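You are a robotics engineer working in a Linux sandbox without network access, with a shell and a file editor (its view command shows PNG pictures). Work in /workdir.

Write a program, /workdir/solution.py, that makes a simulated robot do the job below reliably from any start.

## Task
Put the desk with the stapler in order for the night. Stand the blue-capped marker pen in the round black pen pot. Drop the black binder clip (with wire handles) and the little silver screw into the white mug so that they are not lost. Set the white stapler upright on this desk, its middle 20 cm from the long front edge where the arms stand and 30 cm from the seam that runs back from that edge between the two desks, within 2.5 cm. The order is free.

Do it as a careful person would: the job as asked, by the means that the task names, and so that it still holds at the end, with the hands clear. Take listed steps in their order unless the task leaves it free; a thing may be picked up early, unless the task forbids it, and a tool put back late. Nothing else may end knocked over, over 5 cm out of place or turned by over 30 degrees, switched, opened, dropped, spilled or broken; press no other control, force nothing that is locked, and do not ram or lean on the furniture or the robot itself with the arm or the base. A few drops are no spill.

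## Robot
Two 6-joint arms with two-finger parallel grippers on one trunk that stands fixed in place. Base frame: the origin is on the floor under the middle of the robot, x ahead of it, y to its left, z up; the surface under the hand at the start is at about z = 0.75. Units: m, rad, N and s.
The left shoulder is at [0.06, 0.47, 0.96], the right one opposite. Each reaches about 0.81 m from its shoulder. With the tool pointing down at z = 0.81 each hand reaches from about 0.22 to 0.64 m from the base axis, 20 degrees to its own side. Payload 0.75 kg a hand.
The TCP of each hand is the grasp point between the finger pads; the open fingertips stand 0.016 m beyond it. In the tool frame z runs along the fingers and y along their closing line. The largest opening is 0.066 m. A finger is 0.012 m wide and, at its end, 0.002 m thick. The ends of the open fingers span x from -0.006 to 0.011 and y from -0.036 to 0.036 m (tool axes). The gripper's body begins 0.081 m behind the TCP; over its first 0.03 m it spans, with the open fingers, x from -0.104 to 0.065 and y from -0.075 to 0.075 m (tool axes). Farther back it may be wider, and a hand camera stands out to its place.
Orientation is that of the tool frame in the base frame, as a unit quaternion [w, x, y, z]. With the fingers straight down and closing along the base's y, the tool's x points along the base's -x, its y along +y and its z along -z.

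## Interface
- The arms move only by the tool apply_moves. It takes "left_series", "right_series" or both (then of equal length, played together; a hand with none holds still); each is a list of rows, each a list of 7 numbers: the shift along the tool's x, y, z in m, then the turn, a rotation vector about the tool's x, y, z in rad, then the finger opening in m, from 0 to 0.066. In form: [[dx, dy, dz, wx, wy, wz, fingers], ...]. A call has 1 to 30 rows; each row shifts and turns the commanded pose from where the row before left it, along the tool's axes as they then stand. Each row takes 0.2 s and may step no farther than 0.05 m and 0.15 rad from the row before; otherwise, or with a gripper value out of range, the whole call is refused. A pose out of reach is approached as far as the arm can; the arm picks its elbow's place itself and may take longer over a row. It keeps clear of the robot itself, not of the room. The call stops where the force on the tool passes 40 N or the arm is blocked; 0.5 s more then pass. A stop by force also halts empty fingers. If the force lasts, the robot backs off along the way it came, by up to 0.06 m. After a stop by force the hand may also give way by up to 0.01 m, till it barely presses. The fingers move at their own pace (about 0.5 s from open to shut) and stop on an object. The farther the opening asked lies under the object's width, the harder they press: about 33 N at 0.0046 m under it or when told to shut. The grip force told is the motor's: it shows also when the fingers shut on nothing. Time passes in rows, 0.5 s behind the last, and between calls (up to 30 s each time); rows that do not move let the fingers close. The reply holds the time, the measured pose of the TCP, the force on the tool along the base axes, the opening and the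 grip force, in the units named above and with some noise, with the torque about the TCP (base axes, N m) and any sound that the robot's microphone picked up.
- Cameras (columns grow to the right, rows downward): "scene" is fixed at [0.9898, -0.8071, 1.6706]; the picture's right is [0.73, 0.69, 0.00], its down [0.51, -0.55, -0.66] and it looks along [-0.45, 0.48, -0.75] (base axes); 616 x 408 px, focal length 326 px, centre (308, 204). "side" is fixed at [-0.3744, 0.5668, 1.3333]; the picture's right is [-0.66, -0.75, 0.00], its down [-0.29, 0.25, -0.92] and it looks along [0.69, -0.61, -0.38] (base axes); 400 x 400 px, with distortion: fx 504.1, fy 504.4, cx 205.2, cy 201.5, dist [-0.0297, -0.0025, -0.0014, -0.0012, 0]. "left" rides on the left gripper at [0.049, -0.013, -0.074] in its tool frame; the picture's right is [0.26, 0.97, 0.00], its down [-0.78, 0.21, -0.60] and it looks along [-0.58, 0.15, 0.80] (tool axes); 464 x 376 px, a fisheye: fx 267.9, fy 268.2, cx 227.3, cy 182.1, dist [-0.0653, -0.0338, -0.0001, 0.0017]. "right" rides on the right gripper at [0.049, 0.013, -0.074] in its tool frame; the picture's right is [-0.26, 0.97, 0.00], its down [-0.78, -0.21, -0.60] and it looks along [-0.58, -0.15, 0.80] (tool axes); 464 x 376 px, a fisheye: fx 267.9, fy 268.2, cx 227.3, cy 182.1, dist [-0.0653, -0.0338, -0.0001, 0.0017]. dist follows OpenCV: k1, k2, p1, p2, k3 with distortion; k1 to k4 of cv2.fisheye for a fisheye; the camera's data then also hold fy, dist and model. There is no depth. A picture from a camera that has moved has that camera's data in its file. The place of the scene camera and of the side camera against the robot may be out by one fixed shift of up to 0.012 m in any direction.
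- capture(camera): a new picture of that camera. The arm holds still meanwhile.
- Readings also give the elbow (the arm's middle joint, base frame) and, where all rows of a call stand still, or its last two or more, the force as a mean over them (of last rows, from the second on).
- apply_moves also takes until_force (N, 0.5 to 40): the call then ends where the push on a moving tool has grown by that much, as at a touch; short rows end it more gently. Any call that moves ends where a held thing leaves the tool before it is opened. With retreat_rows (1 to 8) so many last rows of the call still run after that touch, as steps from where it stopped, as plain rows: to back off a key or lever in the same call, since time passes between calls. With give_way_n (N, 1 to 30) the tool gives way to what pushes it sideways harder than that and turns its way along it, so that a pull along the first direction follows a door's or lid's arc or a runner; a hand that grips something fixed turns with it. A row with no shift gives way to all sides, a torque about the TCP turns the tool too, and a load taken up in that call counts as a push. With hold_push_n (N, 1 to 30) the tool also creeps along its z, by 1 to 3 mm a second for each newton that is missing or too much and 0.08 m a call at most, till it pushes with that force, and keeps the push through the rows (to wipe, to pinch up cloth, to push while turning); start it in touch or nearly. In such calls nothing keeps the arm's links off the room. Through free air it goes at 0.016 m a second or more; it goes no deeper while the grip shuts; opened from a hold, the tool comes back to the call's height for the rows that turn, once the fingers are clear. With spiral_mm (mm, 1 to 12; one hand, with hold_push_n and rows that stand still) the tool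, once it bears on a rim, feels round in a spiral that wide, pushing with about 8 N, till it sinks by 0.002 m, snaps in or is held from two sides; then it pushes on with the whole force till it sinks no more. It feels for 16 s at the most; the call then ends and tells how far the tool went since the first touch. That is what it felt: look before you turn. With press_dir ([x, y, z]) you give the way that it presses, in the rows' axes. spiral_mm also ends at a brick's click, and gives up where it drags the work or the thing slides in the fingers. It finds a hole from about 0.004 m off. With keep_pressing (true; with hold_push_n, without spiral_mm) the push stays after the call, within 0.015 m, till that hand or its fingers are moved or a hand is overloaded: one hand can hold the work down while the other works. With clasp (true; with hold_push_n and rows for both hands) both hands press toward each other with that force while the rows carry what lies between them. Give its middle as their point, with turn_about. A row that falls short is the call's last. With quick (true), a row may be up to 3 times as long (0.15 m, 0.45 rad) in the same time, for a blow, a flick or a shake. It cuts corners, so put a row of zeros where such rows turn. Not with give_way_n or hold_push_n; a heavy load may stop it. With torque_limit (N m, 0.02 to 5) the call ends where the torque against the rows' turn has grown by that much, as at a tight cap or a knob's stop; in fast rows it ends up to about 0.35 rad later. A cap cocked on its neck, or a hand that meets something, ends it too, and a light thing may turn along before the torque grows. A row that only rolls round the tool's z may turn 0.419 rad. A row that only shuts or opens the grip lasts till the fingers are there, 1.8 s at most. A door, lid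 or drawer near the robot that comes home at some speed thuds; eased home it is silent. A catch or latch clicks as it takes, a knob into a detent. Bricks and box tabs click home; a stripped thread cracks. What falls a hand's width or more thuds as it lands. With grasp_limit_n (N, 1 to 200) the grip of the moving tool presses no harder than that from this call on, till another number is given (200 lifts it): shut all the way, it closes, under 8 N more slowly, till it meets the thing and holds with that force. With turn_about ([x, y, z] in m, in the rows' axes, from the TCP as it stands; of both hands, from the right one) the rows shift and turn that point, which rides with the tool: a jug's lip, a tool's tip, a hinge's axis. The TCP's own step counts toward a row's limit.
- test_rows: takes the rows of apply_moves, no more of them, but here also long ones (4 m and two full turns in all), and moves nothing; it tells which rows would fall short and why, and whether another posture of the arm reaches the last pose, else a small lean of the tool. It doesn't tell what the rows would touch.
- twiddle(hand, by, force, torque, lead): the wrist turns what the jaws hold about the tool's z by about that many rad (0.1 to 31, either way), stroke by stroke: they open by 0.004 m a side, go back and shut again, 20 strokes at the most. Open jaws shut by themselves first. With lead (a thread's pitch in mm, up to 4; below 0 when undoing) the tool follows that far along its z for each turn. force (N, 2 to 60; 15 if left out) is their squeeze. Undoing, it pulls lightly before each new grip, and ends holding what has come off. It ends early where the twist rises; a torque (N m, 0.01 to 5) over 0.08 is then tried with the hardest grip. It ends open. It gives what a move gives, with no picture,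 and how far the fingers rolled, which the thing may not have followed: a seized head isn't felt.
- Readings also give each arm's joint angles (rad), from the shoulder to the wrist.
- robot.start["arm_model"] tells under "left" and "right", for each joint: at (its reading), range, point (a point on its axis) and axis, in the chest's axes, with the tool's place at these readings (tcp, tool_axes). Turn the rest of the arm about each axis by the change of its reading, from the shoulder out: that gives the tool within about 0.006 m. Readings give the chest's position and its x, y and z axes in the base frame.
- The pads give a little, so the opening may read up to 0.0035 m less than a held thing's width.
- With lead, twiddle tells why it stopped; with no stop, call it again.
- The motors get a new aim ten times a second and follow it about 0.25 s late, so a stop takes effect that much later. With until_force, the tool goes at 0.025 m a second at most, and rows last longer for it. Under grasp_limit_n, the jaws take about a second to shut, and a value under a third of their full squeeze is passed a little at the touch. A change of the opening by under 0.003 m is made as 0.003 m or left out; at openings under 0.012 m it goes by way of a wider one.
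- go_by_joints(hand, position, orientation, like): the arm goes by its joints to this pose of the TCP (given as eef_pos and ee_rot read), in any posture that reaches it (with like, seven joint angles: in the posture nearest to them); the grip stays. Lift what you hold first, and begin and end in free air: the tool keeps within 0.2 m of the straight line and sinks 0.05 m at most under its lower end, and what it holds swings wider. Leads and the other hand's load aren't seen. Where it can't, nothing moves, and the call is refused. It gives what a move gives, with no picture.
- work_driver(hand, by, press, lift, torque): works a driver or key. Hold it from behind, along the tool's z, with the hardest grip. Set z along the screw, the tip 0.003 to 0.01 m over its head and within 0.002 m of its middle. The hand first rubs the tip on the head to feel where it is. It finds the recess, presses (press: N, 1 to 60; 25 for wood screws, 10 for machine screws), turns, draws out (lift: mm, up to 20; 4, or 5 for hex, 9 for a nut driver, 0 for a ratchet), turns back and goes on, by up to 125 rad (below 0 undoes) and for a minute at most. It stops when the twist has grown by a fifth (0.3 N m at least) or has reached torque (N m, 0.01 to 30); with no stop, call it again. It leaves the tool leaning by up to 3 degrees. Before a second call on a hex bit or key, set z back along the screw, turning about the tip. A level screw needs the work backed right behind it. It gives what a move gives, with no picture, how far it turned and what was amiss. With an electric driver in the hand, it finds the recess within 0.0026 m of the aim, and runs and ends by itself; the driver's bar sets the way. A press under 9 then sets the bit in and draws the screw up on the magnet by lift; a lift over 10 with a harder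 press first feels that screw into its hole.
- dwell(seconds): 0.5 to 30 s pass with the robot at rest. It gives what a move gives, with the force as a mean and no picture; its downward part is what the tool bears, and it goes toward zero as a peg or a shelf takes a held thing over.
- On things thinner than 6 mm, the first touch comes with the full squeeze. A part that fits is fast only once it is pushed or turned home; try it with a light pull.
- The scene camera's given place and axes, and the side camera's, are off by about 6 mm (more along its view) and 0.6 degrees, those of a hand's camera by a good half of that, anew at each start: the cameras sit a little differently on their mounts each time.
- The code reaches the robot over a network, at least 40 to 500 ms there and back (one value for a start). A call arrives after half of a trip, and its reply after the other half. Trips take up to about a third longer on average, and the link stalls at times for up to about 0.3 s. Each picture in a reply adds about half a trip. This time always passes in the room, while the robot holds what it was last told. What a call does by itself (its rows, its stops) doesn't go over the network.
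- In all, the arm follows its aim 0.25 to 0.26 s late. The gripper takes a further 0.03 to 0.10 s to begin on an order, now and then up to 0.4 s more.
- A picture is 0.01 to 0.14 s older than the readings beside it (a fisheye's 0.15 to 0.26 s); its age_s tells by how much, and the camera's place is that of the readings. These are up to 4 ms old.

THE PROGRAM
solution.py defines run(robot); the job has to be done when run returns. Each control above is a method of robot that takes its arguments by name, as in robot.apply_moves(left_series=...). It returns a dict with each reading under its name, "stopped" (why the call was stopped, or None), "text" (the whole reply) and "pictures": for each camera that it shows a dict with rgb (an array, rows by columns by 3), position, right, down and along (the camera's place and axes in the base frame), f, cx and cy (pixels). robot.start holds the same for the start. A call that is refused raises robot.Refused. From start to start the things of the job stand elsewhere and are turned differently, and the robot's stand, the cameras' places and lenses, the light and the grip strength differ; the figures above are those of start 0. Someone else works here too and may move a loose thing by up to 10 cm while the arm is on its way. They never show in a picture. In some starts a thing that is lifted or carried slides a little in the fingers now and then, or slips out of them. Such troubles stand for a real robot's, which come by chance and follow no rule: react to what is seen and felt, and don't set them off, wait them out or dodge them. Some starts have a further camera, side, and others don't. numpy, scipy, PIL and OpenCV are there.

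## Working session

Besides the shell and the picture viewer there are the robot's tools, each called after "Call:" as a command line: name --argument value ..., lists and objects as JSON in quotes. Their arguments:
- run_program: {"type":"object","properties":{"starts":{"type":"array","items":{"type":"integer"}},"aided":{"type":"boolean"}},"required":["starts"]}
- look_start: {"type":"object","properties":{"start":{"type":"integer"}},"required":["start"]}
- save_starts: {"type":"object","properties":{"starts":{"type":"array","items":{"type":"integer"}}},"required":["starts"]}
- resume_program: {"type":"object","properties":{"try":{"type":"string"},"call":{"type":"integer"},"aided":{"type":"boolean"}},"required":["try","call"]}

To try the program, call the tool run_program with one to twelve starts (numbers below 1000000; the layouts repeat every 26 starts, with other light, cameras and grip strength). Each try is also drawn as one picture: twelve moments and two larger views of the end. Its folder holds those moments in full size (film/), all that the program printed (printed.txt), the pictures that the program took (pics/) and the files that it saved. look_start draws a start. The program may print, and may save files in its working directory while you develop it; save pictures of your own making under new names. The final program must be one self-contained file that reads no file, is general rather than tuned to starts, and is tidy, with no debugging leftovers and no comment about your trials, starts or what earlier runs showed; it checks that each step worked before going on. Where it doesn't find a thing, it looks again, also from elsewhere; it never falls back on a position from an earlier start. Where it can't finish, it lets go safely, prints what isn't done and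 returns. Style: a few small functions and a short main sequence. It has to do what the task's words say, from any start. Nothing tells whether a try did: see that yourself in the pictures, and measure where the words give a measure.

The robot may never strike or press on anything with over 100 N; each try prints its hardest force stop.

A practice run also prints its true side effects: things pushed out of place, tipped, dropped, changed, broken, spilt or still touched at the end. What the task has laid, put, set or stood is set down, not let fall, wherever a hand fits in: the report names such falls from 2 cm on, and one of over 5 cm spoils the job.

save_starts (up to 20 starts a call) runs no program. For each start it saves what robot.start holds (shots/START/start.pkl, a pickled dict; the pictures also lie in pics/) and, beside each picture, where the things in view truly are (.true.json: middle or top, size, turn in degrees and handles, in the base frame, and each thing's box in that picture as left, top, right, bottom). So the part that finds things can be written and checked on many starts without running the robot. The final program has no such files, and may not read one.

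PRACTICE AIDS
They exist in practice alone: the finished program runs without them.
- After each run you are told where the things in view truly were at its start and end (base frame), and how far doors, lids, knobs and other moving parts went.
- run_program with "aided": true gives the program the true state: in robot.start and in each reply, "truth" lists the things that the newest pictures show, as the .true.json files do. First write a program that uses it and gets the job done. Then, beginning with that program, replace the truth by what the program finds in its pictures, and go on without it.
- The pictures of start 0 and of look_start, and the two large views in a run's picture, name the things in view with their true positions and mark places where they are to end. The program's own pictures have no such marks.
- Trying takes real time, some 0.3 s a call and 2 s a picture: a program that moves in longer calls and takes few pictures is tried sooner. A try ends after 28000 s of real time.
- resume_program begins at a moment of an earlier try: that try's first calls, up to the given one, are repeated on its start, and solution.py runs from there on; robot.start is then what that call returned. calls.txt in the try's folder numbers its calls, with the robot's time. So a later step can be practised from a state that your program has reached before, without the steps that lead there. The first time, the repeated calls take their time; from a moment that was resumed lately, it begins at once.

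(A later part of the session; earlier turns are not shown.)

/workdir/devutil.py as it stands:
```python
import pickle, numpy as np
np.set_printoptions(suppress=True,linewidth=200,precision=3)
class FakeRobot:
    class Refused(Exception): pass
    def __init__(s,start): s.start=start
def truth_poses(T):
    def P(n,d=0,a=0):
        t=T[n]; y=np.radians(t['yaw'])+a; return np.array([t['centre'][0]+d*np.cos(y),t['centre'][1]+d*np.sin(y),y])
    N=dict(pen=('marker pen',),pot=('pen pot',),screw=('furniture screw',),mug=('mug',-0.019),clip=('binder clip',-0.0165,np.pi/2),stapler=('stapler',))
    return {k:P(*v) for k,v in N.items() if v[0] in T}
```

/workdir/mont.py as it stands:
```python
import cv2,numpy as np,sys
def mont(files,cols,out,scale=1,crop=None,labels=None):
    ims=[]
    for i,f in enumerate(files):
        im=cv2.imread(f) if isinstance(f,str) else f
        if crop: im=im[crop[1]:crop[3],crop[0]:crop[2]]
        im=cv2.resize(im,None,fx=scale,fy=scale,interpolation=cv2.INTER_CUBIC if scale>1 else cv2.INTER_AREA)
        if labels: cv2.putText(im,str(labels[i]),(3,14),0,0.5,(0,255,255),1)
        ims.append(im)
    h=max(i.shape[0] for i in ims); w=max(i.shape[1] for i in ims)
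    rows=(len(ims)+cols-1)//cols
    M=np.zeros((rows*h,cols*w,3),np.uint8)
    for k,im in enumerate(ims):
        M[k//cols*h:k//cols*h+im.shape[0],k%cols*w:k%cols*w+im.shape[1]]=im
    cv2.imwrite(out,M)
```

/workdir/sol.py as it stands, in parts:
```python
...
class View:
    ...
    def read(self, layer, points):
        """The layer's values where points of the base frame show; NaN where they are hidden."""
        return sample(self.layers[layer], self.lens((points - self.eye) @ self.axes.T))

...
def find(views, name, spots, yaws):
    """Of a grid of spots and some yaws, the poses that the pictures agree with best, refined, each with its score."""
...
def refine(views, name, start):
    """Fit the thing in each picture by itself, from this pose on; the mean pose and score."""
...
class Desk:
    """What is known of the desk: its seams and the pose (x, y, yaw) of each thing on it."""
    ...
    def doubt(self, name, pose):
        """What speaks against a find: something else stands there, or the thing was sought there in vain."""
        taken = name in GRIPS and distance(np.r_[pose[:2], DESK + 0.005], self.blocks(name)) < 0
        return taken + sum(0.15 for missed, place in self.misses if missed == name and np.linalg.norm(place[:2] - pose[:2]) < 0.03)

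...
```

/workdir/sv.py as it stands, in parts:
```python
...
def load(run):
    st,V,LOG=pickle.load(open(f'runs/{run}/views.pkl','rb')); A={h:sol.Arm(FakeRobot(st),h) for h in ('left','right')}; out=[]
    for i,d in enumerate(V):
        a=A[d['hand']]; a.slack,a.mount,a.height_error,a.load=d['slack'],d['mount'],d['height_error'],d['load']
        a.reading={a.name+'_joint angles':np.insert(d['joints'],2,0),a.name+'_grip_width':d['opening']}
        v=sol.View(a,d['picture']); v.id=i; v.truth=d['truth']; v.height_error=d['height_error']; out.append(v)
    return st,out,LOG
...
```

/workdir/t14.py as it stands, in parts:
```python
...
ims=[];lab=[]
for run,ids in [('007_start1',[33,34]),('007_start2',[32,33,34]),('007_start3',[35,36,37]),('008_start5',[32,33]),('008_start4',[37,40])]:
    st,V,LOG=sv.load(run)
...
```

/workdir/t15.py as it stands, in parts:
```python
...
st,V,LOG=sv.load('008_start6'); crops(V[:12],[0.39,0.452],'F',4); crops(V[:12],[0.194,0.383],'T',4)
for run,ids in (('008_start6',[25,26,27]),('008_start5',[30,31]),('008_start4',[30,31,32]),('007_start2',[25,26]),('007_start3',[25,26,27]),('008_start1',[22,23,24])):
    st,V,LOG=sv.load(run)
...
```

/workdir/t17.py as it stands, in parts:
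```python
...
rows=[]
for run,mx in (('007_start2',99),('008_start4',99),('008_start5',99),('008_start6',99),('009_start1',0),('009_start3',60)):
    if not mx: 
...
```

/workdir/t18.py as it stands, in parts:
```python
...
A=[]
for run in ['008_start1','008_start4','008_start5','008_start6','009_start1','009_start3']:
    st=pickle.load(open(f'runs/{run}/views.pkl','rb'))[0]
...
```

View /workdir/v/a.png

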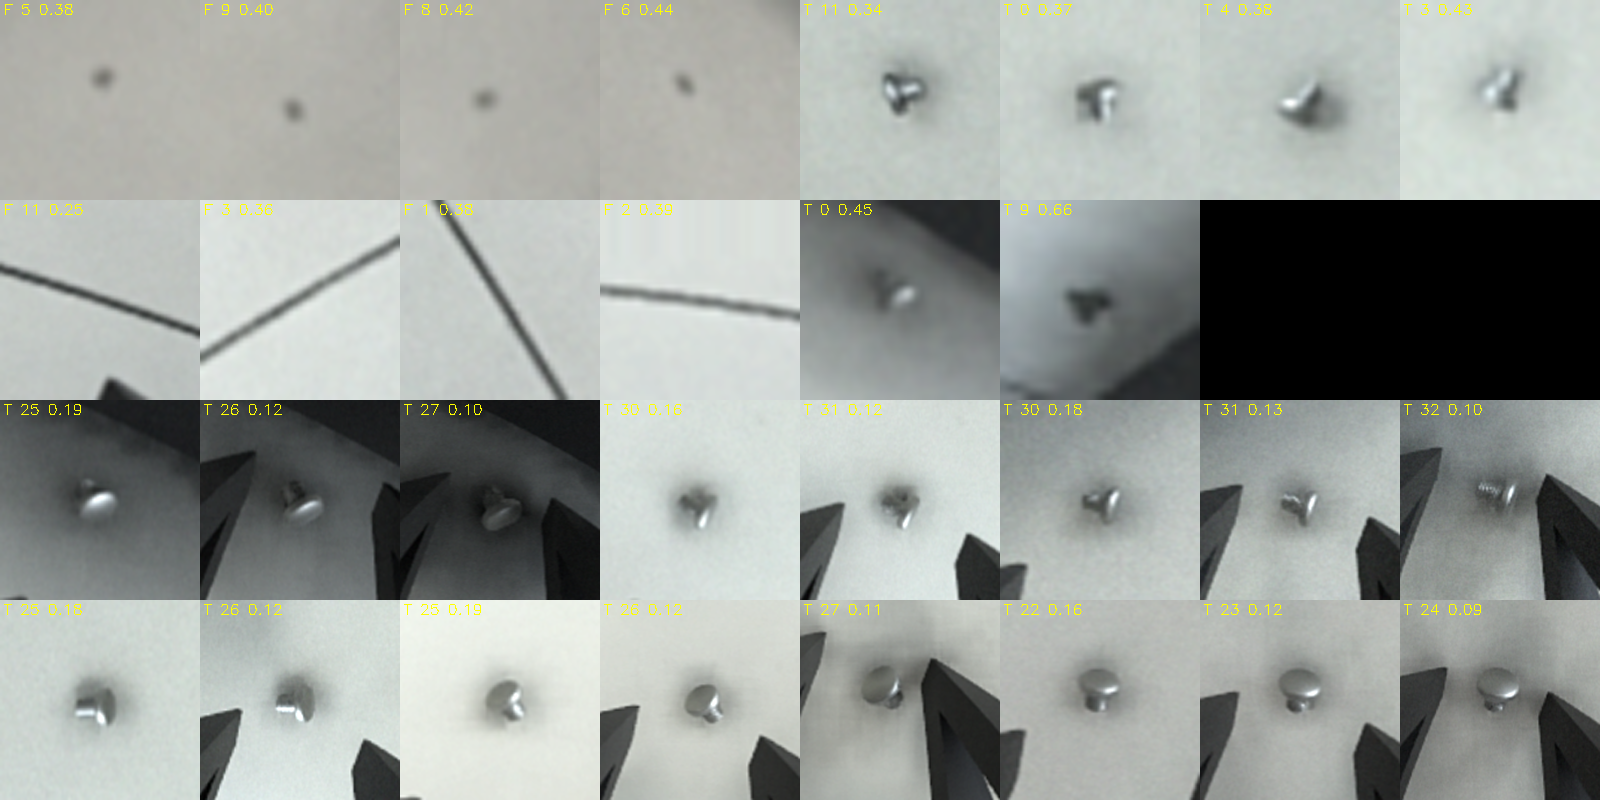

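```bash
cd /workdir && grep -h herr runs/00[89]*/trace.txt | grep True | sed 's/.*herr//' | sort | uniq -c; cat > t19.py <<'E'
import sv,sol,pickle,sys
from devutil import *
sets=[];close=[]
for run in ('007_start1','007_start2','007_start3','008_start1','008_start4','008_start5','008_start6','009_start1','009_start3'):
    st,V,LOG=sv.load(run); n=0
    for l in LOG:
        ids=l['views'] if isinstance(l.get('views'),list) else None
        if l['name']=='screw' and len(ids)==1 and V[ids[0]].eye[2]>0.855:
            close.append((run,V[ids[0]],l['pose']))
    groups=[]
    for l in LOG:
        if len(l['views'])>5 and l['views'] not in groups: groups.append(l['views'])
    for g in groups[:1]+groups[4:6]:
        W=[V[i] for i in g]
        T=[truth_poses({t['name']:t for t in v.truth or []}).get('screw') for v in W]; T=[t for t in T if t is not None]
        if not T or np.ptp(T,axis=0)[:2].max()>0.01: continue
        spots=np.stack(np.meshgrid(np.arange(0.15,0.67,0.003),np.arange(-0.45,0.6,0.003),indexing='ij'),-1)
        c=[p for p,s in sol.find(W,'screw',spots,np.zeros(1))]
        P=truth_poses({t['name']:t for v in W for t in v.truth or []})
        d=sol.Desk(FakeRobot(st)); d.at=P; d.back,d.seam=0.76,0.45
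        c=[p for p in c if np.linalg.norm((p-T[0])[:2])>0.03 and d.doubt('screw',p)<1]
        sets.append((run,W,T[0]*[1,1,0],c))
def ev(name,cues):
    sol.CUES['screw']=cues; o=[]
    for run,W,T,c in sets:
        t=max(sol.refine(W,'screw',T+[a,b,0])[1] for a,b in((0,0),(0,-0.008),(0,0.005))); f=max([sol.refine(W,'screw',p)[1] for p in c],default=0); o.append((t,f))
    o=np.array(o); cl=np.array([np.r_[s,(p-q)[:2]*1e3] for run,v,q in close for p,s in [sol.refine([v],'screw',q)]])
    print(name,'\n  true',o[:,0].round(2),'\n  false',o[:,1].round(2),'min margin %.2f'%(o[:,0]-o[:,1]).min(),'\n  close',np.sort(cl[:,0]).round(2)[:8],'shift max %.1f'%np.hypot(cl[:,1],cl[:,2]).max(),flush=True)
R=sol.ring
print([s[0][-1] for s in sets])
ev('now',[R("busy",0.8,0.006,0.005,0.012),R("busy",0.8,0.006,0.003,0.017)])
ev('b',[R("busy",1.2,0.006,0.006,0.012),R("busy",1.2,0.006,0.003,0.017)])
ev('c',[R("busy",0.8,0.006,0.0065,0.012),R("busy",0.8,0.006,0.005,0.017)])
ev('d',[R("busy",1.2,0.006,0.006,0.012),R("busy",1.2,0.006,0.006,0.018)])
E
time python t19.py
```

```text
      5  (-0)
      7  (-1)
      1  (-5)
     21  (0)
     15  (1)
      8  (12)
      3  (2)
      2  (3)
      3  (5)
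['1', '2', '3', '1', '4', '5', '6', '1', '1', '1', '3', '3', '3']
now 
  true [0.84 0.84 0.86 0.85 0.76 0.85 0.56 0.85 0.78 0.86 0.86 0.76 0.82] 
  false [0.66 0.83 0.68 0.66 0.62 0.64 0.64 0.65 0.7  0.65 0.63 0.65 0.66] min margin -0.08 
  close [0.47 0.61 0.63 0.63 0.63 0.64 0.64 0.65] shift max 2.4
b 
  true [0.69 0.69 0.71 0.69 0.61 0.68 0.39 0.69 0.63 0.7  0.71 0.59 0.65] 
  false [0.51 0.63 0.54 0.51 0.49 0.49 0.52 0.51 0.49 0.51 0.52 0.53 0.55] min margin -0.12 
  close [0.37 0.44 0.46 0.47 0.48 0.48 0.48 0.48] shift max 3.6
c 
  true [0.79 0.78 0.81 0.79 0.71 0.77 0.49 0.79 0.75 0.81 0.81 0.67 0.79] 
  false [0.58 0.69 0.6  0.57 0.55 0.55 0.61 0.57 0.55 0.56 0.59 0.58 0.62] min margin -0.13 
  close [0.51 0.51 0.53 0.59 0.63 0.65 0.65 0.66] shift max 5.1
d 
  true [0.66 0.66 0.68 0.66 0.59 0.64 0.36 0.66 0.63 0.68 0.68 0.55 0.65] 
  false [0.46 0.5  0.48 0.45 0.43 0.42 0.5  0.44 0.43 0.43 0.49 0.47 0.51] min margin -0.14 
  close [0.38 0.39 0.42 0.45 0.5  0.54 0.55 0.57] shift max 4.9
real	1m6.161s
user	0m57.315s
sys	0m4.859s
```

```bash
cd /workdir && for r in runs/00[89]*; do echo $r $(grep -h 'feel True\|^PLAN' $r/trace.txt | sed 's/.*herr//; s/PLAN \([a-z]*\) \(.\).*/\1-\2/' | head -24 | tr '\n' ' '); done
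python - <<'E'
import re
s=open('/workdir/t19.py').read()
s=s[:s.index("ev('now'")]+'''
import inspect
src=inspect.getsource(sol.likeness)
for k in (1.2,2.0):
    exec(src.replace('0.6 * np.sqrt','%f * np.sqrt'%k),sol.__dict__)
    ev('now %.1f'%k,[R("busy",0.8,0.006,0.005,0.012),R("busy",0.8,0.006,0.003,0.017)])
    ev('e %.1f'%k,[R("busy",0.8,0.006,0.006,0.013),R("busy",0.6,0.006,0.004,0.018)])
    ev('f %.1f'%k,[R("busy",0.7,0.006,0.0055,0.014)])
'''
open('/workdir/t19.py','w').write(s)
E
python t19.py
```

```text
runs/008_start1 pen-r clip-l screw-l stapler-l
runs/008_start4 pen-l clip-l screw-l stapler-l
runs/008_start5 pen-r clip-l screw-l stapler-l
runs/008_start6 pen-r clip-l screw-l stapler-l
runs/009_start1 pen-l (0) (2) pen-l (2) (-1) screw-l (-1) (0) (0) clip-l (0) stapler-l (-1) (-0) (-1) (-1) stapler-l (-1) (1) (1) stapler-l stapler-l (1)
runs/009_start3 pen-l (0) (-0) screw-l (-0) clip-l (0) stapler-l stapler-l (0) (1) stapler-l (1) (1) (1) stapler-l stapler-l (1) (1) (1) (1)
['1', '2', '3', '1', '4', '5', '6', '1', '1', '1', '3', '3', '3']
now 1.2 
  true [0.81 0.81 0.84 0.81 0.71 0.82 0.49 0.82 0.73 0.83 0.84 0.73 0.79] 
  false [0.54 0.82 0.57 0.54 0.5  0.53 0.53 0.52 0.66 0.51 0.5  0.49 0.52] min margin -0.04 
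  close [0.37 0.52 0.54 0.54 0.55 0.56 0.56 0.57] shift max 0.5
e 1.2 
  true [0.83 0.81 0.85 0.83 0.74 0.82 0.52 0.84 0.78 0.85 0.86 0.72 0.83] 
  false [0.54 0.78 0.58 0.54 0.48 0.52 0.58 0.51 0.59 0.51 0.51 0.5  0.56] min margin -0.06 
  close [0.5  0.55 0.56 0.56 0.59 0.61 0.62 0.63] shift max 5.8
f 1.2 
  true [0.84 0.8  0.86 0.85 0.73 0.82 0.49 0.84 0.75 0.86 0.86 0.72 0.84] 
  false [0.55 0.77 0.55 0.54 0.46 0.52 0.58 0.52 0.53 0.52 0.5  0.51 0.56] min margin -0.10 
  close [0.49 0.52 0.54 0.55 0.61 0.62 0.64 0.7 ] shift max 5.3
now 2.0 
  true [0.77 0.76 0.81 0.77 0.64 0.79 0.41 0.77 0.65 0.79 0.81 0.69 0.75] 
  false [0.38 0.81 0.42 0.38 0.34 0.38 0.39 0.36 0.61 0.34 0.33 0.28 0.34] min margin -0.05 
  close [0.25 0.41 0.41 0.43 0.44 0.45 0.46 0.47] shift max 2.5
e 2.0 
  true [0.8  0.77 0.82 0.8  0.69 0.78 0.44 0.8  0.71 0.82 0.83 0.66 0.81] 
  false [0.39 0.75 0.44 0.39 0.33 0.38 0.44 0.35 0.53 0.33 0.35 0.3  0.39] min margin 0.00 
  close [0.34 0.39 0.42 0.44 0.45 0.45 0.46 0.49] shift max 3.8
f 2.0 
  true [0.81 0.75 0.83 0.82 0.67 0.79 0.39 0.81 0.69 0.83 0.84 0.66 0.82] 
  false [0.41 0.75 0.41 0.4  0.29 0.38 0.47 0.34 0.45 0.35 0.32 0.32 0.4 ] min margin -0.08 
  close [0.35 0.42 0.42 0.44 0.52 0.52 0.54 0.63] shift max 5.3
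```

```bash
cd /workdir && python - <<'E'
s=open('/workdir/t19.py').read()
s=s[:s.index("for k in (1.2")]+'''
for k in (1.5,):
    exec(src.replace('0.6 * np.sqrt','%f * np.sqrt'%k),sol.__dict__)
    ev('d',[R("busy",1.2,0.006,0.006,0.012),R("busy",1.2,0.006,0.006,0.018)])
    ev('g',[R("busy",1.0,0.006,0.006,0.013),R("busy",1.0,0.006,0.005,0.018)])
    ev('h',[R("busy",1.0,0.006,0.007,0.014),R("busy",1.0,0.006,0.004,0.018)])
    ev('i',[R("busy",1.0,0.006,0.006,0.015)])
    ev('j',[R("busy",0.8,0.006,0.0065,0.015),R("busy",1.3,0.006,0.0045,0.015)])
'''
open('/workdir/t19.py','w').write(s)
E
python t19.py
```

```text
['1', '2', '3', '1', '4', '5', '6', '1', '1', '1', '3', '3', '3']
d 
  true [0.59 0.57 0.62 0.58 0.49 0.56 0.26 0.59 0.5  0.61 0.61 0.48 0.6 ] 
  false [0.29 0.46 0.28 0.28 0.23 0.25 0.34 0.25 0.25 0.23 0.28 0.25 0.32] min margin -0.07 
  close [0.22 0.24 0.25 0.29 0.36 0.4  0.44 0.45] shift max 5.0
g 
  true [0.72 0.69 0.74 0.71 0.61 0.69 0.35 0.72 0.65 0.73 0.74 0.6  0.72] 
  false [0.37 0.61 0.4  0.37 0.32 0.35 0.41 0.35 0.37 0.35 0.36 0.35 0.41] min margin -0.07 
  close [0.35 0.36 0.38 0.41 0.48 0.53 0.54 0.56] shift max 5.2
h 
  true [0.7  0.67 0.71 0.7  0.62 0.66 0.36 0.69 0.66 0.7  0.73 0.58 0.71] 
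  false [0.34 0.55 0.36 0.34 0.31 0.32 0.41 0.31 0.35 0.3  0.33 0.31 0.38] min margin -0.04 
  close [0.32 0.33 0.34 0.35 0.37 0.39 0.41 0.44] shift max 7.0
i 
  true [0.71 0.67 0.72 0.72 0.6  0.65 0.36 0.7  0.6  0.72 0.73 0.58 0.71] 
  false [0.36 0.53 0.37 0.35 0.3  0.32 0.43 0.32 0.34 0.31 0.34 0.32 0.39] min margin -0.07 
  close [0.31 0.32 0.36 0.42 0.5  0.55 0.57 0.58] shift max 5.2
j 
  true [0.71 0.67 0.72 0.72 0.6  0.67 0.35 0.71 0.65 0.72 0.73 0.59 0.7 ] 
  false [0.37 0.58 0.38 0.36 0.31 0.34 0.42 0.33 0.35 0.32 0.34 0.33 0.4 ] min margin -0.06 
  close [0.33 0.33 0.41 0.42 0.43 0.43 0.44 0.45] shift max 6.6
```

```bash
cd /workdir && python - <<'E'
s=open('/workdir/t19.py').read()
s=s[:s.index("for k in (1.5")]+'''
for k in (1.3,):
    exec(src.replace('0.6 * np.sqrt','%f * np.sqrt'%k),sol.__dict__)
    ev('k',[R("busy",1.0,0.006,0.0055,0.013),R("busy",1.0,0.006,0.004,0.018)])
    ev('l',[R("busy",0.9,0.006,0.007,0.014),R("busy",0.9,0.006,0.005,0.012),R("busy",0.9,0.006,0.003,0.017)])
'''
open('/workdir/t19.py','w').write(s)
E
python t19.py; python sv.py 009_start3 17 121 134 135 139 140 141 143
```

```text
['1', '2', '3', '1', '4', '5', '6', '1', '1', '1', '3', '3', '3']
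k 
  true [0.75 0.74 0.78 0.75 0.64 0.75 0.39 0.76 0.66 0.77 0.78 0.65 0.74] 
  false [0.45 0.7  0.48 0.45 0.4  0.43 0.46 0.43 0.49 0.44 0.43 0.43 0.47] min margin -0.07 
  close [0.37 0.39 0.45 0.45 0.46 0.46 0.46 0.47] shift max 4.3
l 
  true [0.72 0.7  0.74 0.72 0.62 0.7  0.37 0.72 0.64 0.73 0.75 0.59 0.71] 
  false [0.42 0.65 0.43 0.42 0.37 0.4  0.45 0.39 0.45 0.37 0.39 0.38 0.43] min margin -0.09 
  close [0.32 0.35 0.37 0.38 0.39 0.44 0.44 0.45] shift max 6.0
```

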